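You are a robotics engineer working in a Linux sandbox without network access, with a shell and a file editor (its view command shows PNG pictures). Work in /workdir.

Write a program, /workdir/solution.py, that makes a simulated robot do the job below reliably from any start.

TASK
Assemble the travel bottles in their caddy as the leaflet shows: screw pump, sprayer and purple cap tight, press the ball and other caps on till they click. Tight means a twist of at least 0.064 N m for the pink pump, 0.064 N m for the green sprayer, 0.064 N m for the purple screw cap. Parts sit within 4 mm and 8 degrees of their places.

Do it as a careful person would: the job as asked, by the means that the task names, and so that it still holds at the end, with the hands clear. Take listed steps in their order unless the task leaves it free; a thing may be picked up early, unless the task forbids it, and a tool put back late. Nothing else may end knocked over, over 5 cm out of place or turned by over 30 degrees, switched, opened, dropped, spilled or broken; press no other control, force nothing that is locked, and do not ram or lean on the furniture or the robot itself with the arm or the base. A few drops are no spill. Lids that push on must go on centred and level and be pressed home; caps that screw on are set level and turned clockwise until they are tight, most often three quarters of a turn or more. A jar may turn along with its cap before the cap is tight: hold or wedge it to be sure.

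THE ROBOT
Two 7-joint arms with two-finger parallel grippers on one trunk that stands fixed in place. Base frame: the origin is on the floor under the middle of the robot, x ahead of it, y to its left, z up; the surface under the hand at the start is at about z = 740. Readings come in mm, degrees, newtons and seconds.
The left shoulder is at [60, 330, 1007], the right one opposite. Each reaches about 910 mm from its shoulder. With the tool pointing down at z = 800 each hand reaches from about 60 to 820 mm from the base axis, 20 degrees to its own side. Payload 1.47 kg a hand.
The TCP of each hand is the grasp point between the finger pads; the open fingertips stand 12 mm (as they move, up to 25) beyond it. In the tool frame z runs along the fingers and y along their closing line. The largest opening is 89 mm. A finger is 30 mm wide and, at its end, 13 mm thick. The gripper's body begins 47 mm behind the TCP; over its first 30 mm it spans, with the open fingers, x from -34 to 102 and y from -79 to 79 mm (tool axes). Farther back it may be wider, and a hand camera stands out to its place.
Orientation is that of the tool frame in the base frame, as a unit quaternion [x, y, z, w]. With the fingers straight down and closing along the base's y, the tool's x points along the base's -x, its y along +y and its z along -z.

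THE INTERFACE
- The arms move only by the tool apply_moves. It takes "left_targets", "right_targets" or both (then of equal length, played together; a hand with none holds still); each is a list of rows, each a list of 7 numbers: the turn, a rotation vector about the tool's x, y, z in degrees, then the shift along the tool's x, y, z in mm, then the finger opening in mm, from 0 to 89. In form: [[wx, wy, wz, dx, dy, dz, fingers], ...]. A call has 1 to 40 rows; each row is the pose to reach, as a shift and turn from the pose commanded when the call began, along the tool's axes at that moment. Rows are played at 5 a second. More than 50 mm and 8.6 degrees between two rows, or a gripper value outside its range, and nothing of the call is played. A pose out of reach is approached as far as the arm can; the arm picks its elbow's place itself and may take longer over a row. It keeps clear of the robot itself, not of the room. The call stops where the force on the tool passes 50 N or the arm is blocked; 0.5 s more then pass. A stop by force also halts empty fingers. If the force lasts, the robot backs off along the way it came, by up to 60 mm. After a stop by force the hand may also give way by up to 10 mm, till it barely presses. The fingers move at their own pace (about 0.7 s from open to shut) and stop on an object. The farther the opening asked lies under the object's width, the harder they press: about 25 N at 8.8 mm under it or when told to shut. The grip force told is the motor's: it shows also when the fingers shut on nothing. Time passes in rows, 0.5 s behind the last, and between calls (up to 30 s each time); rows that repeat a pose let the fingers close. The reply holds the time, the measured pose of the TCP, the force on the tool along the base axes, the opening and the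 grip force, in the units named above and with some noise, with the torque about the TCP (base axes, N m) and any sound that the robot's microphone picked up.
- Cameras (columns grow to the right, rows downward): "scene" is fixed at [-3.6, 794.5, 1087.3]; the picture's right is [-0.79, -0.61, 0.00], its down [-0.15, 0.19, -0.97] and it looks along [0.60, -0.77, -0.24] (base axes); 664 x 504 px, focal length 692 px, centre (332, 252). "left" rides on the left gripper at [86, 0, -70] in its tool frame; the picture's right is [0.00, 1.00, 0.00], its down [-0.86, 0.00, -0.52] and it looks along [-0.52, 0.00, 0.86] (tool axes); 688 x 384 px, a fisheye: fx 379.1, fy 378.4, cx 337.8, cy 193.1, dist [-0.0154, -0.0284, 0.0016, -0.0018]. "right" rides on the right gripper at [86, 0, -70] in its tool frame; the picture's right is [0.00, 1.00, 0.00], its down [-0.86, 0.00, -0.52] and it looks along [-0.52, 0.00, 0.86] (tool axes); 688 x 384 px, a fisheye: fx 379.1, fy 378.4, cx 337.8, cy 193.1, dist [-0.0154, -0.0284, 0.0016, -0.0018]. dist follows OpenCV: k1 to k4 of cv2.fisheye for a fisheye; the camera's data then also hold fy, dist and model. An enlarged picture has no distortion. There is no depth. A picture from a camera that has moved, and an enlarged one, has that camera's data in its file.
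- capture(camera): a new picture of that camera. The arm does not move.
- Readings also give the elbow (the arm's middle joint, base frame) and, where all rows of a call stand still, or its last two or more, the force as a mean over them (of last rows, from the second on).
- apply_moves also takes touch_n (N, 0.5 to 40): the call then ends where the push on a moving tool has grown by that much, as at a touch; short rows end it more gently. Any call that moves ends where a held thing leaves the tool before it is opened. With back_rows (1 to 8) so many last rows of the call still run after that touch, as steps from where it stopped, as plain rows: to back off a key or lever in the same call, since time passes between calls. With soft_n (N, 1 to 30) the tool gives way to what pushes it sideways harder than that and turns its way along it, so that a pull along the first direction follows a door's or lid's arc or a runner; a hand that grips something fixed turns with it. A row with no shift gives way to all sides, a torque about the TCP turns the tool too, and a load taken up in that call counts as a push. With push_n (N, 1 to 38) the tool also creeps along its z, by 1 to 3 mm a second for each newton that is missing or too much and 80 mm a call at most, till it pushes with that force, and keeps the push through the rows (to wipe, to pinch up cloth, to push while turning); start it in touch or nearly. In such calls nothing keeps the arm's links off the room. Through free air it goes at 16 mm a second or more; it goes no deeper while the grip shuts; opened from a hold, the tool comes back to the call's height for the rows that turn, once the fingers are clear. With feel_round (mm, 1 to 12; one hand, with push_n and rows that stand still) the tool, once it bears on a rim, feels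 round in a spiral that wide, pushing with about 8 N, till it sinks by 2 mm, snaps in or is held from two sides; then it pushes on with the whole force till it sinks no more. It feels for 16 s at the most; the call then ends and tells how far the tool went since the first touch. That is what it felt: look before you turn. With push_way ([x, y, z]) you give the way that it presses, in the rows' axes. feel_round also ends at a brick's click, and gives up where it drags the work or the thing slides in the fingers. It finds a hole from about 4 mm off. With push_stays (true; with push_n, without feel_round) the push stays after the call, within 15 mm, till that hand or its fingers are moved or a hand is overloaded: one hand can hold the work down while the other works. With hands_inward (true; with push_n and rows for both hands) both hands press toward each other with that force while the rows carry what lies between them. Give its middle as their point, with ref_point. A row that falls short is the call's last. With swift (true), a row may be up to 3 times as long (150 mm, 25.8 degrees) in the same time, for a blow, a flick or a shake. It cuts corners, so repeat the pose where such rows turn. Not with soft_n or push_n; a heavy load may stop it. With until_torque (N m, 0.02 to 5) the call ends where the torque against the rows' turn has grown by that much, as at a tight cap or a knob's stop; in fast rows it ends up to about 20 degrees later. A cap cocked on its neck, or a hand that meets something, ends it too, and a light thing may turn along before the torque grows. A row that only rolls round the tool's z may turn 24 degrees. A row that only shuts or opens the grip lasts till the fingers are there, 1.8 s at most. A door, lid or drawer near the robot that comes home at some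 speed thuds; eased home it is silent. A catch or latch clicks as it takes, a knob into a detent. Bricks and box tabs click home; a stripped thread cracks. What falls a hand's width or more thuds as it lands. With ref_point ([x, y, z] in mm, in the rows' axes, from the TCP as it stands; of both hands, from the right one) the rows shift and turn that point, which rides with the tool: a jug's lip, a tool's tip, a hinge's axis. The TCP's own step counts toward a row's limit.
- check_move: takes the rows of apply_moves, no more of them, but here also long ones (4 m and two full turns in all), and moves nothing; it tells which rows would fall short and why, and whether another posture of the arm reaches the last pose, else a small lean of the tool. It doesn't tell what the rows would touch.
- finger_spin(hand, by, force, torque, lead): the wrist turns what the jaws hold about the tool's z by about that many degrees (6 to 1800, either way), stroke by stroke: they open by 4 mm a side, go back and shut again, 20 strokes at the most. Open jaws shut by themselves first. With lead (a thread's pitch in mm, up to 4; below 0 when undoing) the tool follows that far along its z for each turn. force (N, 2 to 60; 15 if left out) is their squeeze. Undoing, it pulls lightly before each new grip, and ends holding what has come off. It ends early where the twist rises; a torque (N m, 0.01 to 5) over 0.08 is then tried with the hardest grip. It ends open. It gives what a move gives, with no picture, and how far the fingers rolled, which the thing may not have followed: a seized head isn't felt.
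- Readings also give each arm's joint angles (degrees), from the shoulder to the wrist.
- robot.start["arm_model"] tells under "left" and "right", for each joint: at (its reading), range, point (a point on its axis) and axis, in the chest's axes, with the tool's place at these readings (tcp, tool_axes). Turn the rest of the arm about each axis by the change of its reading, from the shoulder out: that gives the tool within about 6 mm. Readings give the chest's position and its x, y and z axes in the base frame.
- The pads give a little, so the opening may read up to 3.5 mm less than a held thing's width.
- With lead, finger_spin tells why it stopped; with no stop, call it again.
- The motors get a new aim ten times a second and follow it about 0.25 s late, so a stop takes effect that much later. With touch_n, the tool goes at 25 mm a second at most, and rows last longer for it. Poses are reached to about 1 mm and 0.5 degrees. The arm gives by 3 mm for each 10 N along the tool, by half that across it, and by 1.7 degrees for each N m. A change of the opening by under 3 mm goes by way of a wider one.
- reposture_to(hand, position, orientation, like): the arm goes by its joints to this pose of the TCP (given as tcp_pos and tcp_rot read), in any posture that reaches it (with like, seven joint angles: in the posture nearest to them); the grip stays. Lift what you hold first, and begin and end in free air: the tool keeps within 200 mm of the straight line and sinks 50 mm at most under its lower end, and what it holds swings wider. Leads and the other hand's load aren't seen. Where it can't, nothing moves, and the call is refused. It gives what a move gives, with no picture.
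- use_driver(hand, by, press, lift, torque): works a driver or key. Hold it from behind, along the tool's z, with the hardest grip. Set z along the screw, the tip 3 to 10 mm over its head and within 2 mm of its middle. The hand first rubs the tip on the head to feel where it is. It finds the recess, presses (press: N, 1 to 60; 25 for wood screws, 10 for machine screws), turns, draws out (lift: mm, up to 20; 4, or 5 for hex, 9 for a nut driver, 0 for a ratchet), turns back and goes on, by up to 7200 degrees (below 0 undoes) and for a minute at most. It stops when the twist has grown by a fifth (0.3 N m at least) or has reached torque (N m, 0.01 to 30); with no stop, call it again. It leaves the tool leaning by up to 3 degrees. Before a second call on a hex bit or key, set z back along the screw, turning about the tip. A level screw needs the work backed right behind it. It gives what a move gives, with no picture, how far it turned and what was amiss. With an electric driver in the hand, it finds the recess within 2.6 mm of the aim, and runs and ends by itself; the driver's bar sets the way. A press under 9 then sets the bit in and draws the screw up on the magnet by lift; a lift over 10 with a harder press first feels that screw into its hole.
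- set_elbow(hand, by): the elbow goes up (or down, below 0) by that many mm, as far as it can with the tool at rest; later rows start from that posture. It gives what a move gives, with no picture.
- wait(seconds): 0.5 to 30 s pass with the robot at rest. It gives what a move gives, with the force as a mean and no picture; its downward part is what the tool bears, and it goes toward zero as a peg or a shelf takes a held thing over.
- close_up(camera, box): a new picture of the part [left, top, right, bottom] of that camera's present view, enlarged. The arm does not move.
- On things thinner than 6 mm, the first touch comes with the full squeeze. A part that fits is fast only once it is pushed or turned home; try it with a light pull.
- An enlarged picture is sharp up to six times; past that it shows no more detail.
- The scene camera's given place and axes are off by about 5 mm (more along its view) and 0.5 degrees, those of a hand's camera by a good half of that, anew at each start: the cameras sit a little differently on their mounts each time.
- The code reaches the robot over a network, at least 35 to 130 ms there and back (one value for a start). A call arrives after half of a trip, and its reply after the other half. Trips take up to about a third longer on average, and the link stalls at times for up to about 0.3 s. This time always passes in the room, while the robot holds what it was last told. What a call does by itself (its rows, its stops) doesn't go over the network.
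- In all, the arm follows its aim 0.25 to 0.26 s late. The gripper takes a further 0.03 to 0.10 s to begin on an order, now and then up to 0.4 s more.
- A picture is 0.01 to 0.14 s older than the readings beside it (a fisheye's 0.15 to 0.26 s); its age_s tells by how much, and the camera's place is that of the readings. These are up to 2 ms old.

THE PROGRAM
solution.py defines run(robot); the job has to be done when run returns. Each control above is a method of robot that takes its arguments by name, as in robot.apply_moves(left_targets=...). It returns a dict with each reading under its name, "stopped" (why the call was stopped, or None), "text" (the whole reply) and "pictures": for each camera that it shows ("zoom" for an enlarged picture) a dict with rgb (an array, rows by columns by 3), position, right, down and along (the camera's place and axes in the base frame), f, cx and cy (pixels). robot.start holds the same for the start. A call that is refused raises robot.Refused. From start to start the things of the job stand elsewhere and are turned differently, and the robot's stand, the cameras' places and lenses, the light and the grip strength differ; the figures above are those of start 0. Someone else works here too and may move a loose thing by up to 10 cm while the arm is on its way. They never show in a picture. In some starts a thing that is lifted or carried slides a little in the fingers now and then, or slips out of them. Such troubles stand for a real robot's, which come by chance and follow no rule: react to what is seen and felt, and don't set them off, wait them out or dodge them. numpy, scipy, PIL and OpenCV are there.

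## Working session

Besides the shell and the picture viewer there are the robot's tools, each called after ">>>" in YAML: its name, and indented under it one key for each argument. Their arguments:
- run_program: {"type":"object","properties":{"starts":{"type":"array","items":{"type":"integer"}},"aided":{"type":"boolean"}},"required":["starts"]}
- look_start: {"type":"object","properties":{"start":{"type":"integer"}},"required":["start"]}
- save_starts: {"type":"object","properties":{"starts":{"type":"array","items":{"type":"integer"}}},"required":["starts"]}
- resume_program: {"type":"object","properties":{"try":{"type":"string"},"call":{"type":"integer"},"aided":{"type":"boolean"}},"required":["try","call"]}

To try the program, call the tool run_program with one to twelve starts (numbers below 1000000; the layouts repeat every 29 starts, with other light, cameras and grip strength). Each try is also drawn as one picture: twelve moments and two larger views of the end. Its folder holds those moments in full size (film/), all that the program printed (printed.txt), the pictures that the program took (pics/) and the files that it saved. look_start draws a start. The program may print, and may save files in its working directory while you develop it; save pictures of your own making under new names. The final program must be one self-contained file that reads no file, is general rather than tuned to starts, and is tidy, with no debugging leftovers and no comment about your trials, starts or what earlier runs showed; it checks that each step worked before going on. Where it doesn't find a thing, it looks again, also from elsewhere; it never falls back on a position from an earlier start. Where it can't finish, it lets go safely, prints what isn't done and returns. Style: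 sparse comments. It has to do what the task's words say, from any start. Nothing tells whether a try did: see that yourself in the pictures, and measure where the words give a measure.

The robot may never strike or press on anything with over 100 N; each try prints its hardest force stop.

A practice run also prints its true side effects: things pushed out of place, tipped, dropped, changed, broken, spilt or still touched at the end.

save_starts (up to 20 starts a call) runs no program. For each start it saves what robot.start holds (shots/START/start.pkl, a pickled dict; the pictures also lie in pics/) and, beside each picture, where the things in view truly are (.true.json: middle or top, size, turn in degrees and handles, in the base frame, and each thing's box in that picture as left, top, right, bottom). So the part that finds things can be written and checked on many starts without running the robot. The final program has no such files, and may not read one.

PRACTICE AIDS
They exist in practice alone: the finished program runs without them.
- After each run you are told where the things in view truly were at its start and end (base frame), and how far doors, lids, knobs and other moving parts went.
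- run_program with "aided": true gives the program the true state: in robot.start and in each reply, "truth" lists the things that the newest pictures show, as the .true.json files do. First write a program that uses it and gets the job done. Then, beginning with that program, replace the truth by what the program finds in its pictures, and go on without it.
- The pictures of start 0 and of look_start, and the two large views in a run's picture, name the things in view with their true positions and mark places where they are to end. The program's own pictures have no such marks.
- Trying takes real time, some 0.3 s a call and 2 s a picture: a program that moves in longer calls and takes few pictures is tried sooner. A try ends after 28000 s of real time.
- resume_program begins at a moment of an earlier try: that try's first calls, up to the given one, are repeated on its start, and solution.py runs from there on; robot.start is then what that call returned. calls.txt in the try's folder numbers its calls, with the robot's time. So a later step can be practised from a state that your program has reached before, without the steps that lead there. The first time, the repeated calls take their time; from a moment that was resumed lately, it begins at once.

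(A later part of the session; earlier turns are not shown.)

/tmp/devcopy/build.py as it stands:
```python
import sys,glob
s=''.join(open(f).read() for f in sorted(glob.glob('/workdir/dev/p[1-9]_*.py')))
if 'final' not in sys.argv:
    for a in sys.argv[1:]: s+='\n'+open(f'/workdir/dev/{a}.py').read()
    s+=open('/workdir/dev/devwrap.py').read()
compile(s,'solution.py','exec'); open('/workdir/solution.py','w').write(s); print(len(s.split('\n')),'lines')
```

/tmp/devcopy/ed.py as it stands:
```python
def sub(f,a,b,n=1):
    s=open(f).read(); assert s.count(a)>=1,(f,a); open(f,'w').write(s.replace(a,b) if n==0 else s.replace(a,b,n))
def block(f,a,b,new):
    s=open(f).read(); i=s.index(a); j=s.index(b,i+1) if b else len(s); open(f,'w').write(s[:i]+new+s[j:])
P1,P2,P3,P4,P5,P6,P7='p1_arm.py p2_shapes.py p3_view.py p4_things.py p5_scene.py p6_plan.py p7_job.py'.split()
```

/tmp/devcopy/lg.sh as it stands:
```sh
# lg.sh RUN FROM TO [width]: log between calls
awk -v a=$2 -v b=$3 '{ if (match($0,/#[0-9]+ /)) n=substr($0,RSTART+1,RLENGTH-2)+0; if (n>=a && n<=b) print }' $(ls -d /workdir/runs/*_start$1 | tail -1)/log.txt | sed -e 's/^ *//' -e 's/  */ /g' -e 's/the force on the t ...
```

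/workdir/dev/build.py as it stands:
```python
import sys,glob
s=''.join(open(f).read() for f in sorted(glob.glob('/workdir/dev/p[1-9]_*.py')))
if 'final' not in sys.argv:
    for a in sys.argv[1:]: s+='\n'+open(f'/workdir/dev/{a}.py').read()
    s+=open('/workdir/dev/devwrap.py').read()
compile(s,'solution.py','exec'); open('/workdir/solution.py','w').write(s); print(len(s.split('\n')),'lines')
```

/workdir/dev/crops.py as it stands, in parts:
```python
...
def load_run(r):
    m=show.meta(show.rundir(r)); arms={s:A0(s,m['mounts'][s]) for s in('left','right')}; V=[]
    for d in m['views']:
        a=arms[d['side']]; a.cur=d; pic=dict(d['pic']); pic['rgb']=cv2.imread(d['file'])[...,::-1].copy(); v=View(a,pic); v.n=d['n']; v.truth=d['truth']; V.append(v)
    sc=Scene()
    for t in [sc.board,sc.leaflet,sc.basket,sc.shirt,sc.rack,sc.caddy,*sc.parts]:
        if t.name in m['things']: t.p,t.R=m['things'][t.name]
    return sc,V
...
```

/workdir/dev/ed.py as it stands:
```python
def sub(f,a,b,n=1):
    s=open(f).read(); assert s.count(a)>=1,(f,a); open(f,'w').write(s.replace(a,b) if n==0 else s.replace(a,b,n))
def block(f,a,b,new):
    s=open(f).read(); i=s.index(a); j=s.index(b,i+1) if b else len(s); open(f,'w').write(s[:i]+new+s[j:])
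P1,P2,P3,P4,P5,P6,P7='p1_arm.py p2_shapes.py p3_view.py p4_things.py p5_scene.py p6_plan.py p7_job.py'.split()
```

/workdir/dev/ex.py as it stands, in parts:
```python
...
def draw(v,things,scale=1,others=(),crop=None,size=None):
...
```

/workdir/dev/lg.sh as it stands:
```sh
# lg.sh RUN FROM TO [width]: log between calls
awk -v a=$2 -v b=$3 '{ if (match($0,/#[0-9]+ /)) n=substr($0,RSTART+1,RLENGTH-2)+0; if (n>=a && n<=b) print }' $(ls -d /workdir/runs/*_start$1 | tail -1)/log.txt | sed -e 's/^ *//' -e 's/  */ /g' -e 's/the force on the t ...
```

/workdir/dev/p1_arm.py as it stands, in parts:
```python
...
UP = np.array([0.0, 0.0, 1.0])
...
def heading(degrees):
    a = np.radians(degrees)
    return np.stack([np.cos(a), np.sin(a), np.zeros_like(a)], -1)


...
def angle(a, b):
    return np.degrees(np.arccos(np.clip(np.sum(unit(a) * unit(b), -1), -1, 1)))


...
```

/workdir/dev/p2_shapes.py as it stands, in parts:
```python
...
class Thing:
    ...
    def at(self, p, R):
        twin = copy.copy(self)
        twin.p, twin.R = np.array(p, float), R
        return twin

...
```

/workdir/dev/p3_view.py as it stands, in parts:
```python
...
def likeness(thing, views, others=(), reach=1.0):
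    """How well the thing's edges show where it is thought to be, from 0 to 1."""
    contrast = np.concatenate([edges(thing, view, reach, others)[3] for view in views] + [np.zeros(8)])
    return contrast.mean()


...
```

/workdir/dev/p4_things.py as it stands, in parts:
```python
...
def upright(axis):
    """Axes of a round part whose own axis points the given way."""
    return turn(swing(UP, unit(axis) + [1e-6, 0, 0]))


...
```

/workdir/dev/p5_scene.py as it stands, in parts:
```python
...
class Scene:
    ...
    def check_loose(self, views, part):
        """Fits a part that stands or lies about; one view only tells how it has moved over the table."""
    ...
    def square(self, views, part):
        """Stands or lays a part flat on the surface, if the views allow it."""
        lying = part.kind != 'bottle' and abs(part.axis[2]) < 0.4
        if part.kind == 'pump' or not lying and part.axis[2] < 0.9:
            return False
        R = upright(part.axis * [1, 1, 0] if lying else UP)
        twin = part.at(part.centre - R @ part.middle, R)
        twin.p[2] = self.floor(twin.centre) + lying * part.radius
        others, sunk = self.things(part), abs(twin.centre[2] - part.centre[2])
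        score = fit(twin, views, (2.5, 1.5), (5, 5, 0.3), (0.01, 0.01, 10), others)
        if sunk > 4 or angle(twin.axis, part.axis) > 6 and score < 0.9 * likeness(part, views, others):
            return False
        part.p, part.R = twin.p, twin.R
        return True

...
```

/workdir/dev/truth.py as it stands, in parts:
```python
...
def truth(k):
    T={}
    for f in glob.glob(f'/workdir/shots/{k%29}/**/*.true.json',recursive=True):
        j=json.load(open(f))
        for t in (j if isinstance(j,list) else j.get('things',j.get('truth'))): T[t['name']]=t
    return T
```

```bash
cd /workdir/dev; export OMP_NUM_THREADS=1 OPENBLAS_NUM_THREADS=1; (python3 t_settle.py 305 304 306 292 293 294 295 296 297 > o0.txt 2>&1 & python3 t_settle.py 298 299 300 301 302 303 290 291 314 > o1.txt 2>&1; wait); cat o0.txt o1.txt | sed 's/true //'
```

```text
305 purple 561 t0 a-42 |  t0 a-60 e0.9 |  t0 a-59 e0.9 |  t0 a-59 e0.9
305 green  675 t0 a82 |  t0 a23 e1.9 |  t0 a22 e1.9 |  t0 a22 e1.9
305 pink c 722 t90 a-180 |  t90 a1 e2.7 |  t90 a1 e2.7 |  t90 a1 e2.7
305 pink c 779 t90 a-180 |  t90 a0 e2.2 |  t90 a1 e2.1 |  t90 a2 e2.1
305 pink c 813 t90 a179 |  t90 a-1 e1.1 |  t90 a-1 e1.1 |  t90 a-1 e1.1
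304 purple 477 t0 a22 |  t0 a-61 e0.8 |  t0 a-61 e0.8 |  t0 a-61 e0.8
304 green  584 t0 a-140 |  t0 a-86 e0.7 |  t0 a-85 e0.7 |  t0 a-86 e0.7
304 pink c 625 t0 a110 |  t0 a-12 e0.3 |  t0 a-7 e0.3 |  t0 a-7 e0.3
306 purple 509 t0 a-100 |  t0 a-77 e0.7 |  t0 a-80 e0.7 |  t0 a-81 e0.7
306 green  618 t0 a111 |  t0 a21 e1.0 |  t0 a21 e1.0 |  t0 a20 e1.0
306 pink c 663 t0 a-98 |  t0 a-153 e0.8 |  t0 a-153 e0.8 |  t0 a-153 e0.8
292 purple 537 t0 a-2 |  t0 a-102 e0.7 |  t0 a-101 e0.7 |  t0 a-108 e0.7
292 green  642 t0 a160 |  t0 a-43 e1.1 |  t0 a-41 e1.1 |  t0 a-44 e1.1
292 pink c 688 t0 a-76 |  t0 a-63 e0.9 |  t0 a-63 e0.9 |  t0 a-62 e0.9
293 purple 684 t0 a102 |  t15 a-149 e3.3 |  t0 a-37 e0.4 |  t0 a-20 e0.4
293 green  796 t0 a76 |  t0 a20 e0.8 |  t0 a21 e0.8 |  t0 a20 e0.8
293 pink c 844 t0 a-23 |  t0 a16 e0.4 |  t0 a17 e0.4 |  t0 a17 e0.4
294 purple 436 t0 a74 |  t0 a14 e0.3 |  t0 a15 e0.3 |  t0 a14 e0.3
294 green  544 t0 a152 |  t0 a45 e0.8 |  t0 a45 e0.8 |  t0 a45 e0.8
294 pink c 590 t0 a36 |  t0 a-106 e1.0 |  t0 a-106 e1.0 |  t0 a-106 e1.0
295 purple 630 t90 a87 |  t90 a-94 e2.2 |  t90 a-94 e2.2 |  t90 a-94 e2.2
295 green  741 t0 a-79 |  t0 a88 e0.8 |  t0 a90 e0.8 |  t0 a88 e0.8
295 pink c 786 t0 a1 |  t0 a153 e0.5 |  t0 a154 e0.5 |  t0 a154 e0.5
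296 purple 561 t0 a-176 |  t0 a65 e0.5 |  t0 a82 e0.5 |  t0 a64 e0.5
296 green  667 t0 a-31 |  t0 a-89 e0.7 |  t0 a-89 e0.7 |  t0 a-90 e0.7
296 pink c 717 t0 a6 |  t0 a70 e1.0 |  t0 a70 e1.0 |  t0 a70 e1.0
297 purple 506 t0 a-6 |  t0 a3 e1.1 |  t0 a6 e1.1 |  t0 a2 e1.1
297 pink c 618 t90 a172 |  t90 a172 e0.8 |  t90 a172 e0.8 |  t90 a172 e0.8
297 green  672 t0 a-128 |  t0 a34 e1.3 |  t0 a34 e1.3 |  t0 a34 e1.3
298 purple 574 t0 a-121 |  t0 a77 e1.2 |  t0 a78 e1.2 |  t0 a78 e1.2
298 green  682 t0 a73 |  t0 a18 e0.7 |  t0 a17 e0.7 |  t0 a18 e0.7
298 pink c 742 t0 a-87 |  t0 a-13 e0.9 |  t0 a-17 e0.9 |  t0 a-14 e0.9
298 green  787 t0 a78 |  t0 a59 e0.6 |  t0 a60 e0.6 |  t0 a59 e0.6
299 purple 484 t0 a146 |  t0 a18 e1.5 |  t0 a18 e1.5 |  t0 a18 e1.5
299 green  590 t0 a-149 |  t0 a44 e1.0 |  t0 a44 e1.0 |  t0 a44 e1.0
299 pink c 634 t0 a-173 |  t0 a-1 e0.4 |  t0 a-0 e0.4 |  t0 a0 e0.4
300 purple 498 t0 a99 |  t0 a31 e0.4 |  t0 a31 e0.4 |  t0 a31 e0.4
300 pink c 618 t0 a-160 |  t0 a16 e0.4 |  t0 a16 e0.4 |  t0 a16 e0.4
300 green  670 t90 a176 |  t90 a177 e0.5 |  t90 a177 e0.5 |  t90 a177 e0.5
300 green  710 t90 a90 |  t90 a90 e0.8 |  t90 a90 e0.8 |  t90 a90 e0.8
301 purple 546 t0 a139 |  t0 a1 e0.2 |  t0 a1 e0.2 |  t0 a0 e0.2
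301 green  656 t0 a28 |  t0 a42 e0.8 |  t0 a42 e0.8 |  t0 a41 e0.8
301 pink c 696 t0 a-124 |  t0 a49 e0.6 |  t0 a49 e0.6 |  t0 a50 e0.6
302 purple 562 t0 a77 |  t0 a71 e0.4 |  t0 a72 e0.4 |  t0 a71 e0.4
302 green  672 t0 a0 |  t0 a1 e1.0 |  t0 a1 e1.0 |  t0 a1 e1.0
302 pink c 736 t0 a-40 |  t0 a31 e0.7 |  t0 a31 e0.7 |  t0 a30 e0.7
302 green  782 t0 a3 |  t0 a77 e0.7 |  t0 a77 e0.7 |  t0 a77 e0.7
303 purple 560 t0 a85 |  t0 a-32 e1.0 |  t0 a-32 e1.0 |  t0 a-32 e1.0
303 green  679 t0 a48 |  t0 a62 e0.9 |  t0 a62 e0.9 |  t0 a62 e0.9
303 pink c 725 t0 a51 |  t0 a71 e0.9 |  t0 a71 e0.9 |  t0 a71 e0.9
290 purple 516 t0 a-132 |  t0 a-120 e0.5 |  t0 a-120 e0.5 |  t0 a-120 e0.5
290 green  622 t0 a-161 |  t0 a-21 e0.8 |  t0 a-24 e0.8 |  t0 a-20 e0.8
290 pink c 663 t0 a-26 |  t0 a8 e0.6 |  t0 a9 e0.6 |  t0 a12 e0.6
291 purple 467 t0 a65 |  t0 a-28 e0.5 |  t0 a-31 e0.5 |  t0 a-32 e0.5
291 green  585 t0 a-31 |  t0 a46 e0.9 |  t0 a47 e0.9 |  t0 a46 e0.9
291 pink c 632 t0 a-110 |  t0 a21 e1.2 |  t0 a20 e1.2 |  t0 a23 e1.2
314 purple 470 t0 a-110 |  t0 a78 e0.6 |  t0 a77 e0.6 |  t0 a78 e0.6
314 green  583 t0 a-53 |  t0 a73 e1.2 |  t0 a74 e1.2 |  t0 a74 e1.2
314 pink c 625 t0 a157 |  t0 a36 e1.0 |  t0 a36 e1.0 |  t0 a36 e1.0
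```

```bash
cd /workdir/dev; bash lg.sh 293 676 712 200 | grep -v '^#' | head -30; python3 show.py 3 420 s293 684 688
```

```text
fit rack [658, 678, 663, 661, 676] like 0.55 moved [-0.5 -0.2 0. ] p[ 570. -149.4 747.6] tilt 0.0 az -90 ERR[-0. 0.6 -0.4] truetilt 0
> find_caddy (v656,v658,v661,v663)
> check_caddy (v668,v673,v678,v663)
fit caddy [668, 673, 678, 663, 666, 671] like 0.52 moved [-0.4 -0.2 0. ] p[374.3 -56.3 747.6] tilt 0.0 az -101 ERR[-0.7 -0.3 -0.4] truetilt 0
= find_caddy None cpu 2.0
> find_parts (v656,v658,v661,v663) (purple screw cap,green cap,pink cap)
= find_parts None cpu 2.6
found leaflet p[730.2 41.5 739.6] tilt 0.0 az 7
found basket p[574.4 489. 739.6] tilt 0.0 az 0
found shirt p[ 513.6 -480.6 739.6] tilt 0.0 az -1
found rack p[ 570. -149.4 747.6] tilt 0.0 az -90 ERR[-0. 0.6 -0.4] truetilt 0
found caddy p[374.3 -56.3 747.6] tilt 0.0 az -101 ERR[-0.7 -0.3 -0.4] truetilt 0
found pink bottle p[384.9 2.7 751.6] tilt 0.0 az 0 ERR[-0.1 0.7 -0.4] truetilt 0
found green bottle p[373.9 -56. 751.6] tilt 0.0 az 0 ERR[-0.1 1. -0.4] truetilt 0
found purple bottle p[ 363.9 -114. 751.7] tilt 0.0 az 0 ERR[-0.1 1. -0.3] truetilt 0
found pink pump p[384.9 2.7 814.3] tilt 0.0 az 0 ERR[-0.1 0.7 -1.2] truetilt 0
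found green sprayer p[373.9 -56. 814.6] tilt 0.0 az 0 ERR[-0.1 1. -0.9] truetilt 0
found roller ball p[ 363.9 -114. 822.3] tilt 0.0 az 0 ERR[-0.1 1. 0.8] truetilt 0
found purple screw cap p[ 330.7 -227.3 739.6] tilt 0.0 az 1 ERR[-0.3 0.7 0.1] truetilt 0
found green cap p[ 488.3 -267.7 747.6] tilt 0.0 az 3 ERR[ 0.3 0.3 -0.4] truetilt 0
found pink cap p[324.4 97.8 739.6] tilt 0.0 az -1 ERR[-0.6 0.8 -0.4] truetilt 0
= find_all None cpu 5.0
= survey None cpu 5.2
> fetch (purple screw cap)
> plan purple screw cap
= plan (1.07,42,(left,left)) cpu 0.9
> study purple screw cap left
> examine left purple screw cap 
> route left [ 361. -212.6 885.3] yaw-64/lean15
> route left [ 316. -197. 885.3] yaw-109/lean15
```

```bash
cd /workdir/dev; grep -n -A9 "check_loose (v684" ../runs/036_start293/log.txt | sed -e 's/  */ /g' | cut -c1-200; python3 show.py 2 420 s293 684 687 2>&1 | tail -1
```

```text
996: > check_loose (v684,v688) purple screw cap
997- fit purple screw cap [684, 688] like 0.46 moved [2.1 0.2 1.8] p[ 335.3 -225.7 741.7] tilt 11.4 az -150 ERR[1.7 0.8 1.9] truetilt 0
998- fit purple screw cap [684, 688] like 0.43 moved [-2. 0.3 -2.7] p[ 330.7 -225.5 739.3] tilt 5.3 az -87 ERR[-0.2 1.1 -0.3] truetilt 0
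999- fit purple screw cap [684, 688] like 0.31 moved [ 1.6 -1.2 0.1] p[ 315.9 -221.6 747.2] tilt 82.1 az -10 ERR[-0. 3.6 -5.7] truetilt 0
1000- fit purple screw cap [684, 688] like 0.32 moved [-1.8 0.1 0.7] p[ 314.4 -222.3 754.2] tilt 106.7 az -8 ERR[-1.8 3.8 -5.3] truetilt 0
1001- fit purple screw cap [684, 688] like 0.44 moved [-2. -1.1 0.1] p[ 330.9 -228.2 739.8] tilt 0.0 az -2 ERR[-0.1 -0.2 0.3] truetilt 0
1002- fit purple screw cap [684, 688] like 0.26 moved [ 1.7 -0.2 -0.4] p[ 315.6 -221.8 751.7] tilt 90.0 az -10 ERR[-0.2 3.6 -3.3] truetilt 0
1003- > plan purple screw cap 8.00
1004- = plan (1.07,42,(left,left)) cpu 1.1
1005- > put_on purple screw cap (1.07,42,(left,left))
KeyError: 687
```

```bash
cd /workdir/dev; cat > t1.py <<'E'
exec(open('crops.py').read().split("if __name__")[0])
sc,V=load_run('293'); M={v.n:v for v in V}; vs=[M[684],M[688]]
part=next(p for p in sc.parts if p.name=='purple screw cap')
for q in sc.parts: q.p=None
c=np.array(vs[1].truth['purple screw cap']['centre'],float)
ax=np.cos(np.radians(11.4))*UP+np.sin(np.radians(11.4))*heading(-150.)
part.R=upright(ax); part.p=c-part.R@part.middle
f=fit
def fit(t,v,*a,**k):
    r=f(t,v,*a,**k); print('fit',a,'%.2f'%r,'tilt %.1f'%angle(t.axis,UP),t.centre-c); return r
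sc.check_loose(vs,part)
print(angle(part.axis,UP))
ims=[draw(v,[part,part.at(c-[0,0,15.5],np.eye(3))],1,crop=(c,30),size=450) for v in vs]
cat('/workdir/dev/v.png',ims,2,1)
E
python3 t1.py
```

```text
fit () 0.52 tilt 14.8 [2.42 1.06 1.54]
fit ((7, 4, 2.5),) 0.54 tilt 14.3 [1.97 1.76 1.26]
fit ((7, 4, 2.5),) 0.24 tilt 103.1 [ 4.29 -4.68  9.49]
fit () 0.52 tilt 16.7 [2.1  2.25 1.86]
fit () 0.27 tilt 116.4 [ 5.88 -4.76 11.93]
fit ((2.5, 1.5), (5, 5, 0.3), (0.01, 0.01, 10), [<__main__.Thing object at 0x7fd48ee40fc0>, <__main__.Thing object at 0x7fd48ee41810>, <__main__.Thing object at 0x7fd48f8e39b0>, <__main__.Thing object at 0x7fd48ebc4910>, <__main__.Thing object at 0x7fd48ebc4a50>]) 0.44 tilt 0.0 [-0.05 -0.22 -0.46]
fit ((2.5, 1.5), (5, 5, 0.3), (0.01, 0.01, 10), [<__main__.Thing object at 0x7fd48ee40fc0>, <__main__.Thing object at 0x7fd48ee41810>, <__main__.Thing object at 0x7fd48f8e39b0>, <__main__.Thing object at 0x7fd48ebc4910>, <__main__.Thing object at 0x7fd48ebc4a50>]) 0.44 tilt 0.0 [-0.04 -0.21 -0.45]
14.788964987117902
```

View /workdir/dev/v.png

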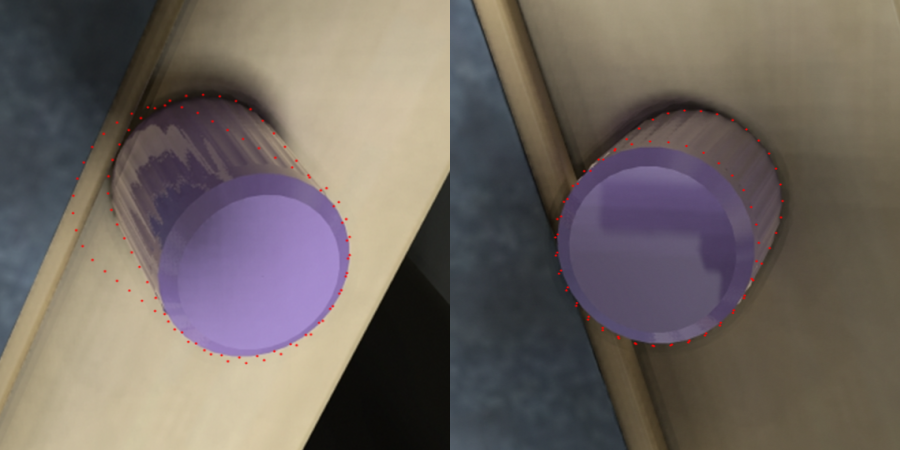

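```bash
cd /workdir/dev; python3 - <<'E'
from ed import *
sub(P5,"score < 0.9 * likeness(part, views, others)","score < 0.8 * likeness(part, views, others)")
E
python3 t1.py | tail -1; python3 build.py
```

```text
8.121178217708561e-05
2064 lines
```

>>> run_program:
  starts: [307,308,309,310,311,312,313,315,316,317,318]
  aided: true

```text
start 307: the program ran to its end; ended at 928 s after 776 calls; force stops 0; side effects: none; picture: runs/038_start307/film.png
truly, at the start (base frame, mm): white bottle caddy middle [614.0, 149.0, 762.0], turned 34.0 degrees; pink travel bottle middle [563.0, 257.0, 786.0], turned 10.0 degrees; green travel bottle middle [412.0, -2.0, 786.0], turned 3.0 degrees; purple travel bottle middle [534.0, 316.0, 786.0], turned 147.0 degrees; pink pump middle [579.0, 39.0, 761.0], turned -168.0 degrees; pink bottle cap middle [422.0, -112.0, 762.0], turned 167.0 degrees; green sprayer middle [397.0, -192.0, 753.0], turned -109.0 degrees; green bottle cap middle [406.0, 131.0, 761.0], turned 155.0 degrees; white roller ball middle [620.0, -25.0, 769.0], turned -90.0 degrees; purple screw cap middle [497.0, -122.0, 763.0], turned -46.0 degrees; wooden pump rack middle [620.0, -101.0, 780.0], turned -90.0 degrees; blue felt board middle [535.0, 60.0, 744.0], turned -90.0 degrees; folded lilac t-shirt middle [569.0, -434.0, 769.0], turned -89.0 degrees; folded lilac t-shirt middle [586.0, -429.0, 749.0], turned -91.0 degrees
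truly, at the end (base frame, mm): white bottle caddy middle [630.0, 145.0, 762.0], turned 32.0 degrees; pink travel bottle middle [579.0, 113.0, 790.0], turned -14.0 degrees; green travel bottle middle [630.0, 145.0, 790.0], turned 54.0 degrees; purple travel bottle middle [680.0, 177.0, 790.0], turned 131.0 degrees; pink pump middle [579.0, 113.0, 810.0], turned 28.0 degrees; pink bottle cap middle [579.0, 113.0, 847.0], turned -166.0 degrees; green sprayer middle [630.0, 145.0, 809.0], turned -23.0 degrees; green bottle cap middle [630.0, 145.0, 846.0], turned 153.0 degrees; white roller ball middle [680.0, 177.0, 832.0], turned -45.0 degrees; purple screw cap middle [680.0, 177.0, 832.0], turned -6.0 degrees; folded lilac t-shirt middle [569.0, -434.0, 769.0], turned -89.0 degrees; white washing basket middle [625.0, 540.0, 785.0], turned 180.0 degrees; lilac t-shirt middle [648.0, 548.0, 788.0]; folded lilac t-shirt middle [586.0, -429.0, 749.0], turned -91.0 degrees
TROUBLE 104 the left arm was stopped on its way (stopped in row 11 (left hand): the held thing left the tool; the commanded pose is now the measured one)
Setback: the left arm was stopped on its way (stopped in row 11 (left hand): the held thing left the tool; the commanded pose is now the measured one).
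All parts are in place and fast.
finished 9 calls 776 sim 928.2 cpu 82

start 308: the program ran to its end; ended at 951 s after 787 calls; force stops 0; side effects: none; picture: runs/038_start308/film.png
truly, at the start (base frame, mm): white bottle caddy middle [357.0, 14.0, 762.0], turned -14.0 degrees; pink travel bottle middle [620.0, 166.0, 757.0], turned -91.0 degrees; green travel bottle middle [489.0, 228.0, 786.0], turned 72.0 degrees; purple travel bottle middle [438.0, 165.0, 786.0], turned -132.0 degrees; pink pump middle [574.0, -10.0, 754.0], turned 81.0 degrees; pink bottle cap middle [610.0, 45.0, 754.0], turned -69.0 degrees; green sprayer middle [637.0, -198.0, 758.0], turned 17.0 degrees; green bottle cap middle [514.0, 65.0, 761.0], turned -144.0 degrees; white roller ball middle [520.0, -25.0, 769.0], turned -90.0 degrees; purple screw cap middle [411.0, -132.0, 763.0], turned -25.0 degrees; blue felt board middle [435.0, 60.0, 744.0], turned -90.0 degrees; wooden pump rack middle [520.0, -100.0, 780.0], turned -90.0 degrees; lilac t-shirt middle [547.0, 548.0, 788.0]; white washing basket middle [525.0, 540.0, 785.0], turned -180.0 degrees; folded lilac t-shirt middle [469.0, -434.0, 769.0], turned -89.0 degrees; folded lilac t-shirt middle [486.0, -429.0, 749.0], turned -91.0 degrees
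truly, at the end (base frame, mm): white bottle caddy middle [376.0, 14.0, 762.0], turned -14.0 degrees; pink travel bottle middle [318.0, 28.0, 790.0], turned 127.0 degrees; green travel bottle middle [376.0, 14.0, 790.0], turned 30.0 degrees; purple travel bottle middle [434.0, -1.0, 790.0], turned -153.0 degrees; pink pump middle [318.0, 28.0, 810.0], turned -54.0 degrees; pink bottle cap middle [318.0, 28.0, 847.0], turned -48.0 degrees; green sprayer middle [376.0, 14.0, 809.0], turned 134.0 degrees; green bottle cap middle [376.0, 14.0, 846.0], turned -138.0 degrees; white roller ball middle [434.0, -1.0, 832.0], turned -81.0 degrees; purple screw cap middle [434.0, -1.0, 832.0], turned 30.0 degrees; lilac t-shirt middle [547.0, 548.0, 788.0]; white washing basket middle [525.0, 540.0, 785.0], turned -180.0 degrees; folded lilac t-shirt middle [469.0, -434.0, 769.0], turned -89.0 degrees; folded lilac t-shirt middle [486.0, -429.0, 749.0], turned -91.0 degrees
All parts are in place and fast.
finished 9 calls 787 sim 950.8 cpu 98

start 309: the program ran to its end; ended at 976 s after 791 calls; force stops 0; side effects: none; picture: runs/038_start309/film.png
truly, at the start (base frame, mm): white bottle caddy middle [388.0, -122.0, 762.0], turned 104.0 degrees; pink travel bottle middle [331.0, 46.0, 786.0], turned -125.0 degrees; green travel bottle middle [303.0, 137.0, 786.0], turned -171.0 degrees; purple travel bottle middle [506.0, 149.0, 786.0], turned 80.0 degrees; pink pump middle [596.0, -257.0, 754.0], turned 26.0 degrees; pink bottle cap middle [429.0, -325.0, 762.0], turned 153.0 degrees; green sprayer middle [550.0, 46.0, 761.0], turned 167.0 degrees; green bottle cap middle [567.0, -77.0, 761.0], turned 151.0 degrees; white roller ball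 middle [524.0, -133.0, 769.0], turned -89.0 degrees; purple screw cap middle [253.0, -95.0, 755.0], turned -117.0 degrees; wooden pump rack middle [526.0, -209.0, 780.0], turned -89.0 degrees; blue felt board middle [437.0, -50.0, 744.0], turned -89.0 degrees; travel bottle leaflet middle [742.0, -58.0, 873.0], turned -93.0 degrees; folded lilac t-shirt middle [469.0, -534.0, 769.0], turned -89.0 degrees; lilac t-shirt middle [547.0, 448.0, 788.0]; folded lilac t-shirt middle [486.0, -529.0, 749.0], turned -91.0 degrees
truly, at the end (base frame, mm): white bottle caddy middle [392.0, -114.0, 762.0], turned 105.0 degrees; pink travel bottle middle [408.0, -172.0, 790.0], turned -160.0 degrees; green travel bottle middle [392.0, -114.0, 790.0], turned -176.0 degrees; purple travel bottle middle [377.0, -56.0, 790.0], turned 49.0 degrees; pink pump middle [408.0, -172.0, 810.0], turned -118.0 degrees; pink bottle cap middle [408.0, -172.0, 847.0], turned 161.0 degrees; green sprayer middle [392.0, -114.0, 809.0], turned -72.0 degrees; green bottle cap middle [392.0, -114.0, 846.0], turned 137.0 degrees; white roller ball middle [377.0, -56.0, 832.0], turned -95.0 degrees; purple screw cap middle [377.0, -56.0, 832.0], turned -150.0 degrees; lilac t-shirt middle [547.0, 448.0, 788.0]; white washing basket middle [525.0, 440.0, 785.0], turned -180.0 degrees; folded lilac t-shirt middle [469.0, -534.0, 769.0], turned -89.0 degrees; folded lilac t-shirt middle [486.0, -529.0, 749.0], turned -91.0 degrees
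TROUBLE 341 something is in the way to the pink pump
Setback: something is in the way to the pink pump.
All parts are in place and fast.
finished 9 calls 791 sim 976.0 cpu 101

start 310: the program ran to its end; ended at 927 s after 774 calls; force stops 0; side effects: none; picture: runs/038_start310/film.png
truly, at the start (base frame, mm): white bottle caddy middle [481.0, 168.0, 762.0], turned -6.0 degrees; pink travel bottle middle [568.0, 258.0, 786.0], turned 46.0 degrees; green travel bottle middle [429.0, 419.0, 778.0], turned 14.0 degrees; purple travel bottle middle [371.0, 249.0, 778.0], turned 127.0 degrees; pink pump middle [454.0, -18.0, 761.0], turned -81.0 degrees; pink bottle cap middle [408.0, -3.0, 762.0], turned 45.0 degrees; green sprayer middle [728.0, 239.0, 754.0], turned 150.0 degrees; green bottle cap middle [524.0, -91.0, 761.0], turned -147.0 degrees; white roller ball middle [620.0, 25.0, 769.0], turned -90.0 degrees; purple screw cap middle [574.0, 90.0, 763.0], turned 162.0 degrees; wooden pump rack middle [620.0, -51.0, 780.0], turned -90.0 degrees; blue felt board middle [535.0, 110.0, 744.0], turned -90.0 degrees
truly, at the end (base frame, mm): white bottle caddy middle [492.0, 164.0, 762.0], turned -6.0 degrees; pink travel bottle middle [432.0, 171.0, 790.0], turned 28.0 degrees; green travel bottle middle [492.0, 163.0, 790.0], turned -24.0 degrees; purple travel bottle middle [551.0, 157.0, 790.0], turned 120.0 degrees; pink pump middle [432.0, 171.0, 810.0], turned -16.0 degrees; pink bottle cap middle [432.0, 171.0, 847.0], turned 41.0 degrees; green sprayer middle [492.0, 163.0, 809.0], turned 4.0 degrees; green bottle cap middle [492.0, 163.0, 846.0], turned -110.0 degrees; white roller ball middle [551.0, 157.0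, 832.0], turned -54.0 degrees; purple screw cap middle [551.0, 157.0, 832.0], turned -180.0 degrees; white washing basket middle [625.0, 590.0, 785.0], turned 180.0 degrees; lilac t-shirt middle [648.0, 598.0, 788.0]
All parts are in place and fast.
finished 9 calls 774 sim 926.5 cpu 82

start 311: the program ran to its end; ended at 1437 s after 1172 calls; force stops 0; side effects: none; picture: runs/038_start311/film.png
truly, at the start (base frame, mm): white bottle caddy middle [397.0, -3.0, 762.0], turned 176.0 degrees; pink travel bottle middle [381.0, -97.0, 786.0], turned -37.0 degrees; green travel bottle middle [457.0, 123.0, 786.0], turned -14.0 degrees; purple travel bottle middle [612.0, 50.0, 786.0], turned 99.0 degrees; pink pump middle [460.0, -366.0, 761.0], turned -152.0 degrees; pink bottle cap middle [374.0, -237.0, 762.0], turned -36.0 degrees; green sprayer middle [633.0, -174.0, 758.0], turned 57.0 degrees; green bottle cap middle [318.0, -289.0, 753.0], turned 133.0 degrees; white roller ball middle [570.0, -175.0, 769.0], turned -90.0 degrees; purple screw cap middle [597.0, -98.0, 763.0], turned 82.0 degrees; wooden pump rack middle [570.0, -250.0, 780.0], turned -90.0 degrees; blue felt board middle [485.0, -90.0, 744.0], turned -90.0 degrees; folded lilac t-shirt middle [519.0, -584.0, 769.0], turned -89.0 degrees; folded lilac t-shirt middle [536.0, -579.0, 749.0], turned -91.0 degrees
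truly, at the end (base frame, mm): white bottle caddy middle [397.0, 22.0, 762.0], turned -124.0 degrees; pink travel bottle middle [431.0, 71.0, 790.0], turned 23.0 degrees; green travel bottle middle [397.0, 22.0, 790.0], turned -24.0 degrees; purple travel bottle middle [363.0, -28.0, 790.0], turned 70.0 degrees; pink pump middle [431.0, 71.0, 810.0], turned -90.0 degrees; pink bottle cap middle [431.0, 71.0, 847.0], turned 6.0 degrees; green sprayer middle [397.0, 22.0, 809.0], turned -150.0 degrees; green bottle cap middle [397.0, 22.0, 846.0], turned 162.0 degrees; white roller ball middle [363.0, -28.0, 832.0], turned -109.0 degrees; purple screw cap middle [363.0, -28.0, 832.0], turned 144.0 degrees; lilac t-shirt middle [597.0, 398.0, 788.0]; white washing basket middle [575.0, 390.0, 785.0], turned -180.0 degrees; folded lilac t-shirt middle [519.0, -584.0, 769.0], turned -89.0 degrees; folded lilac t-shirt middle [536.0, -579.0, 749.0], turned -91.0 degrees
TROUBLE 91 the pink bottle has slipped
Setback: the pink bottle has slipped.
TROUBLE 206 the green bottle has slipped
Setback: the green bottle has slipped.
TROUBLE 348 the pink bottle does not sit right
TROUBLE 644 the green sprayer met something on its way down
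Setback: the green sprayer met something on its way down.
TROUBLE 845 the right arm was stopped on its way (stopped in row 10 (right hand): the held thing left the tool; the commanded pose is now the measured one)
Setback: the right arm was stopped on its way (stopped in row 10 (right hand): the held thing left the tool; the commanded pose is now the measured one).
All parts are in place and fast.
finished 9 calls 1172 sim 1436.5 cpu 132

start 312: the program ran to its end; ended at 949 s after 758 calls; force stops 0; side effects: none; picture: runs/038_start312/film.png
truly, at the start (base frame, mm): white bottle caddy middle [458.0, 79.0, 762.0], turned -92.0 degrees; pink travel bottle middle [632.0, 252.0, 786.0], turned -60.0 degrees; green travel bottle middle [376.0, 94.0, 786.0], turned 75.0 degrees; purple travel bottle middle [365.0, 325.0, 786.0], turned 37.0 degrees; pink pump middle [666.0, 187.0, 754.0], turned -165.0 degrees; pink bottle cap middle [350.0, 5.0, 762.0], turned 132.0 degrees; green sprayer middle [528.0, 58.0, 761.0], turned 38.0 degrees; green bottle cap middle [491.0, 217.0, 761.0], turned -5.0 degrees; white roller ball middle [569.0, -10.0, 769.0], turned -92.0 degrees; purple screw cap middle [358.0, -148.0, 763.0], turned -81.0 degrees; wooden pump rack middle [566.0, -86.0, 780.0], turned -92.0 degrees; blue felt board middle [488.0, 78.0, 744.0], turned -92.0 degrees; folded lilac t-shirt middle [519.0, -434.0, 769.0], turned -89.0 degrees; folded lilac t-shirt middle [536.0, -429.0, 749.0], turned -91.0 degrees
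truly, at the end (base frame, mm): white bottle caddy middle [464.0, 75.0, 762.0], turned -91.0 degrees; pink travel bottle middle [465.0, 136.0, 790.0], turned -82.0 degrees; green travel bottle middle [464.0, 75.0, 790.0], turned 65.0 degrees; purple travel bottle middle [462.0, 16.0, 790.0], turned -18.0 degrees; pink pump middle [465.0, 136.0, 810.0], turned -180.0 degrees; pink bottle cap middle [465.0, 136.0, 847.0], turned 101.0 degrees; green sprayer middle [464.0, 75.0, 809.0], turned -5.0 degrees; green bottle cap middle [464.0, 75.0, 846.0], turned -37.0 degrees; white roller ball middle [462.0, 16.0, 832.0], turned -85.0 degrees; purple screw cap middle [462.0, 16.0, 832.0], turned -109.0 degrees; folded lilac t-shirt middle [519.0, -434.0, 769.0], turned -89.0 degrees; lilac t-shirt middle [597.0, 548.0, 788.0]; white washing basket middle [575.0, 540.0, 785.0], turned -180.0 degrees; folded lilac t-shirt middle [536.0, -429.0, 749.0], turned -91.0 degrees
All parts are in place and fast.
finished 9 calls 758 sim 949.0 cpu 88

start 313: the program ran to its end; ended at 1002 s after 775 calls; force stops 0; side effects: none; picture: runs/038_start313/film.png
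truly, at the start (base frame, mm): white bottle caddy middle [307.0, 226.0, 762.0], turned -18.0 degrees; pink travel bottle middle [501.0, 273.0, 786.0], turned -134.0 degrees; green travel bottle middle [588.0, 98.0, 757.0], turned 97.0 degrees; purple travel bottle middle [493.0, 160.0, 786.0], turned 72.0 degrees; pink pump middle [430.0, 141.0, 761.0], turned 32.0 degrees; pink bottle cap middle [297.0, -75.0, 762.0], turned -13.0 degrees; green sprayer middle [309.0, 51.0, 761.0], turned -132.0 degrees; green bottle cap middle [433.0, 83.0, 761.0], turned -12.0 degrees; white roller ball middle [483.0, 24.0, 769.0], turned -88.0 degrees; purple screw cap middle [368.0, -98.0, 763.0], turned 63.0 degrees; wooden pump rack middle [486.0, -51.0, 780.0], turned -88.0 degrees; lilac t-shirt middle [498.0, 598.0, 788.0]; white washing basket middle [475.0, 590.0, 785.0], turned 180.0 degrees; blue felt board middle [394.0, 106.0, 744.0], turned -88.0 degrees; travel bottle leaflet middle [724.0, 91.0, 873.0], turned -92.0 degrees
truly, at the end (base frame, mm): white bottle caddy middle [328.0, 223.0, 762.0], turned -22.0 degrees; pink travel bottle middle [272.0, 246.0, 790.0], turned -154.0 degrees; green travel bottle middle [328.0, 224.0, 790.0], turned -38.0 degrees; purple travel bottle middle [383.0, 201.0, 790.0], turned 68.0 degrees; pink pump middle [272.0, 246.0, 810.0], turned -148.0 degrees; pink bottle cap middle [272.0, 246.0, 847.0], turned 40.0 degrees; green sprayer middle [328.0, 224.0, 809.0], turned -118.0 degrees; green bottle cap middle [328.0, 224.0, 846.0], turned -11.0 degrees; white roller ball middle [383.0, 201.0, 832.0], turned -87.0 degrees; purple screw cap middle [383.0, 201.0, 832.0], turned 107.0 degrees; lilac t-shirt middle [498.0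, 598.0, 788.0]; white washing basket middle [475.0, 590.0, 785.0], turned 180.0 degrees; folded lilac t-shirt middle [419.0, -384.0, 769.0], turned -89.0 degrees; folded lilac t-shirt middle [436.0, -379.0, 749.0], turned -91.0 degrees
All parts are in place and fast.
finished 9 calls 775 sim 1001.9 cpu 101

start 315: the program ran to its end; ended at 957 s after 743 calls; force stops 0; side effects: none; picture: runs/038_start315/film.png
truly, at the start (base frame, mm): white bottle caddy middle [656.0, 20.0, 762.0], turned 175.0 degrees; pink travel bottle middle [473.0, 237.0, 786.0], turned -129.0 degrees; green travel bottle middle [582.0, 174.0, 786.0], turned -142.0 degrees; purple travel bottle middle [639.0, 242.0, 786.0], turned -53.0 degrees; pink pump middle [591.0, 95.0, 762.0], turned -174.0 degrees; pink bottle cap middle [496.0, -305.0, 762.0], turned -107.0 degrees; green sprayer middle [637.0, -227.0, 767.0], turned 95.0 degrees; green bottle cap middle [424.0, -261.0, 753.0], turned -97.0 degrees; white roller ball middle [680.0, -122.0, 769.0], turned -90.0 degrees; purple screw cap middle [761.0, -61.0, 752.0], turned 85.0 degrees; blue felt board middle [595.0, -37.0, 744.0], turned -90.0 degrees; wooden pump rack middle [680.0, -198.0, 780.0], turned -90.0 degrees
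truly, at the end (base frame, mm): white bottle caddy middle [634.0, 46.0, 762.0], turned 175.0 degrees; pink travel bottle middle [694.0, 41.0, 790.0], turned -174.0 degrees; green travel bottle middle [634.0, 47.0, 790.0], turned -152.0 degrees; purple travel bottle middle [574.0, 53.0, 790.0], turned -74.0 degrees; pink pump middle [694.0, 41.0, 810.0], turned 125.0 degrees; pink bottle cap middle [694.0, 41.0, 847.0], turned -94.0 degrees; green sprayer middle [634.0, 47.0, 809.0], turned -1.0 degrees; green bottle cap middle [634.0, 47.0, 846.0], turned -79.0 degrees; white roller ball middle [574.0, 53.0, 832.0], turned -103.0 degrees; purple screw cap middle [574.0, 53.0, 832.0], turned 40.0 degrees; white washing basket middle [675.0, 440.0, 785.0], turned -180.0 degrees; folded lilac t-shirt middle [619.0, -534.0, 769.0], turned -89.0 degrees; lilac t-shirt middle [697.0, 448.0, 788.0]
All parts are in place and fast.
finished 9 calls 743 sim 956.6 cpu 100

start 316: the program ran to its end; ended at 836 s after 655 calls; force stops 0; side effects: none; picture: runs/038_start316/film.png
truly, at the start (base frame, mm): white bottle caddy middle [513.0, 257.0, 762.0], turned -171.0 degrees; pink travel bottle middle [453.0, 171.0, 786.0], turned -75.0 degrees; green travel bottle middle [640.0, 164.0, 786.0], turned 52.0 degrees; purple travel bottle middle [447.0, -42.0, 786.0], turned 156.0 degrees; pink pump middle [549.0, -19.0, 761.0], turned 165.0 degrees; pink bottle cap middle [546.0, -91.0, 762.0], turned 75.0 degrees; green sprayer middle [540.0, -141.0, 761.0], turned 21.0 degrees; green bottle cap middle [579.0, 99.0, 761.0], turned -25.0 degrees; white roller ball middle [629.0, 18.0, 769.0], turned -92.0 degrees; purple screw cap middle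 [379.0, -42.0, 753.0], turned 82.0 degrees; wooden pump rack middle [626.0, -58.0, 780.0], turned -92.0 degrees; blue felt board middle [546.0, 105.0, 744.0], turned -92.0 degrees
truly, at the end (base frame, mm): white bottle caddy middle [524.0, 256.0, 762.0], turned -171.0 degrees; pink travel bottle middle [583.0, 265.0, 790.0], turned -65.0 degrees; green travel bottle middle [524.0, 257.0, 790.0], turned 58.0 degrees; purple travel bottle middle [464.0, 248.0, 790.0], turned -171.0 degrees; pink pump middle [583.0, 265.0, 810.0], turned -52.0 degrees; pink bottle cap middle [583.0, 265.0, 847.0], turned 125.0 degrees; green sprayer middle [524.0, 257.0, 809.0], turned -114.0 degrees; green bottle cap middle [524.0, 257.0, 846.0], turned 4.0 degrees; white roller ball middle [464.0, 248.0, 832.0], turned -43.0 degrees; purple screw cap middle [464.0, 248.0, 832.0], turned 66.0 degrees; white washing basket middle [625.0, 590.0, 785.0], turned 180.0 degrees; lilac t-shirt middle [648.0, 598.0, 788.0]; folded lilac t-shirt middle [569.0, -384.0, 769.0], turned -89.0 degrees
All parts are in place and fast.
finished 9 calls 655 sim 835.7 cpu 80

start 317: the program ran to its end; ended at 937 s after 744 calls; force stops 0; side effects: none; picture: runs/038_start317/film.png
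truly, at the start (base frame, mm): white bottle caddy middle [344.0, 134.0, 762.0], turned -18.0 degrees; pink travel bottle middle [507.0, 151.0, 786.0], turned 79.0 degrees; green travel bottle middle [457.0, 314.0, 786.0], turned 142.0 degrees; purple travel bottle middle [419.0, 244.0, 786.0], turned 147.0 degrees; pink pump middle [390.0, -93.0, 761.0], turned -125.0 degrees; pink bottle cap middle [268.0, 52.0, 762.0], turned 95.0 degrees; green sprayer middle [524.0, -230.0, 758.0], turned 83.0 degrees; green bottle cap middle [561.0, 110.0, 753.0], turned -95.0 degrees; white roller ball middle [476.0, -19.0, 769.0], turned -93.0 degrees; purple screw cap middle [304.0, -16.0, 763.0], turned -166.0 degrees; wooden pump rack middle [473.0, -94.0, 780.0], turned -93.0 degrees; blue felt board middle [396.0, 70.0, 744.0], turned -93.0 degrees; travel bottle leaflet middle [721.0, -20.0, 873.0], turned -85.0 degrees; folded lilac t-shirt middle [419.0, -434.0, 769.0], turned -89.0 degrees; folded lilac t-shirt middle [436.0, -429.0, 749.0], turned -91.0 degrees; lilac t-shirt middle [498.0, 548.0, 788.0]
truly, at the end (base frame, mm): white bottle caddy middle [358.0, 127.0, 762.0], turned -18.0 degrees; pink travel bottle middle [302.0, 145.0, 790.0], turned 97.0 degrees; green travel bottle middle [359.0, 128.0, 790.0], turned 108.0 degrees; purple travel bottle middle [415.0, 110.0, 790.0], turned 127.0 degrees; pink pump middle [302.0, 145.0, 810.0], turned -144.0 degrees; pink bottle cap middle [302.0, 145.0, 847.0], turned 110.0 degrees; green sprayer middle [359.0, 128.0, 809.0], turned 129.0 degrees; green bottle cap middle [359.0, 128.0, 846.0], turned 125.0 degrees; white roller ball middle [415.0, 110.0, 832.0], turned -95.0 degrees; purple screw cap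 middle [415.0, 110.0, 832.0], turned 148.0 degrees; lilac t-shirt middle [498.0, 548.0, 788.0]; white washing basket middle [475.0, 540.0, 785.0], turned 180.0 degrees; folded lilac t-shirt middle [419.0, -434.0, 769.0], turned -89.0 degrees; folded lilac t-shirt middle [436.0, -429.0, 749.0], turned -91.0 degrees
All parts are in place and fast.
finished 9 calls 744 sim 937.4 cpu 103

start 318: the program ran to its end; ended at 1049 s after 836 calls; force stops 0; side effects: none; picture: runs/038_start318/film.png
truly, at the start (base frame, mm): white bottle caddy middle [489.0, 80.0, 762.0], turned -51.0 degrees; pink travel bottle middle [543.0, 219.0, 786.0], turned -161.0 degrees; green travel bottle middle [578.0, 368.0, 778.0], turned -120.0 degrees; purple travel bottle middle [559.0, 283.0, 786.0], turned -162.0 degrees; pink pump middle [710.0, 148.0, 761.0], turned -47.0 degrees; pink bottle cap middle [530.0, -57.0, 762.0], turned -90.0 degrees; green sprayer middle [654.0, 103.0, 761.0], turned 75.0 degrees; green bottle cap middle [681.0, -253.0, 753.0], turned 174.0 degrees; white roller ball middle [670.0, -25.0, 769.0], turned -90.0 degrees; purple screw cap middle [425.0, -39.0, 752.0], turned 87.0 degrees; blue felt board middle [585.0, 60.0, 744.0], turned -90.0 degrees; wooden pump rack middle [670.0, -100.0, 780.0], turned -90.0 degrees
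truly, at the end (base frame, mm): white bottle caddy middle [495.0, 43.0, 762.0], turned -62.0 degrees; pink travel bottle middle [467.0, 96.0, 790.0], turned 137.0 degrees; green travel bottle middle [495.0, 44.0, 790.0], turned 133.0 degrees; purple travel bottle middle [523.0, -11.0, 790.0], turned -72.0 degrees; pink pump middle [467.0, 96.0, 810.0], turned -160.0 degrees; pink bottle cap middle [467.0, 96.0, 847.0], turned -52.0 degrees; green sprayer middle [495.0, 44.0, 809.0], turned -52.0 degrees; green bottle cap middle [495.0, 44.0, 846.0], turned 144.0 degrees; white roller ball middle [523.0, -11.0, 832.0], turned -124.0 degrees; purple screw cap middle [523.0, -11.0, 832.0], turned -48.0 degrees
TROUBLE 159 the purple bottle has slipped
Setback: the purple bottle has slipped.
TROUBLE 282 the pink pump is not where it was
Setback: the pink pump is not where it was.
All parts are in place and fast.
finished 9 calls 836 sim 1048.7 cpu 112
```

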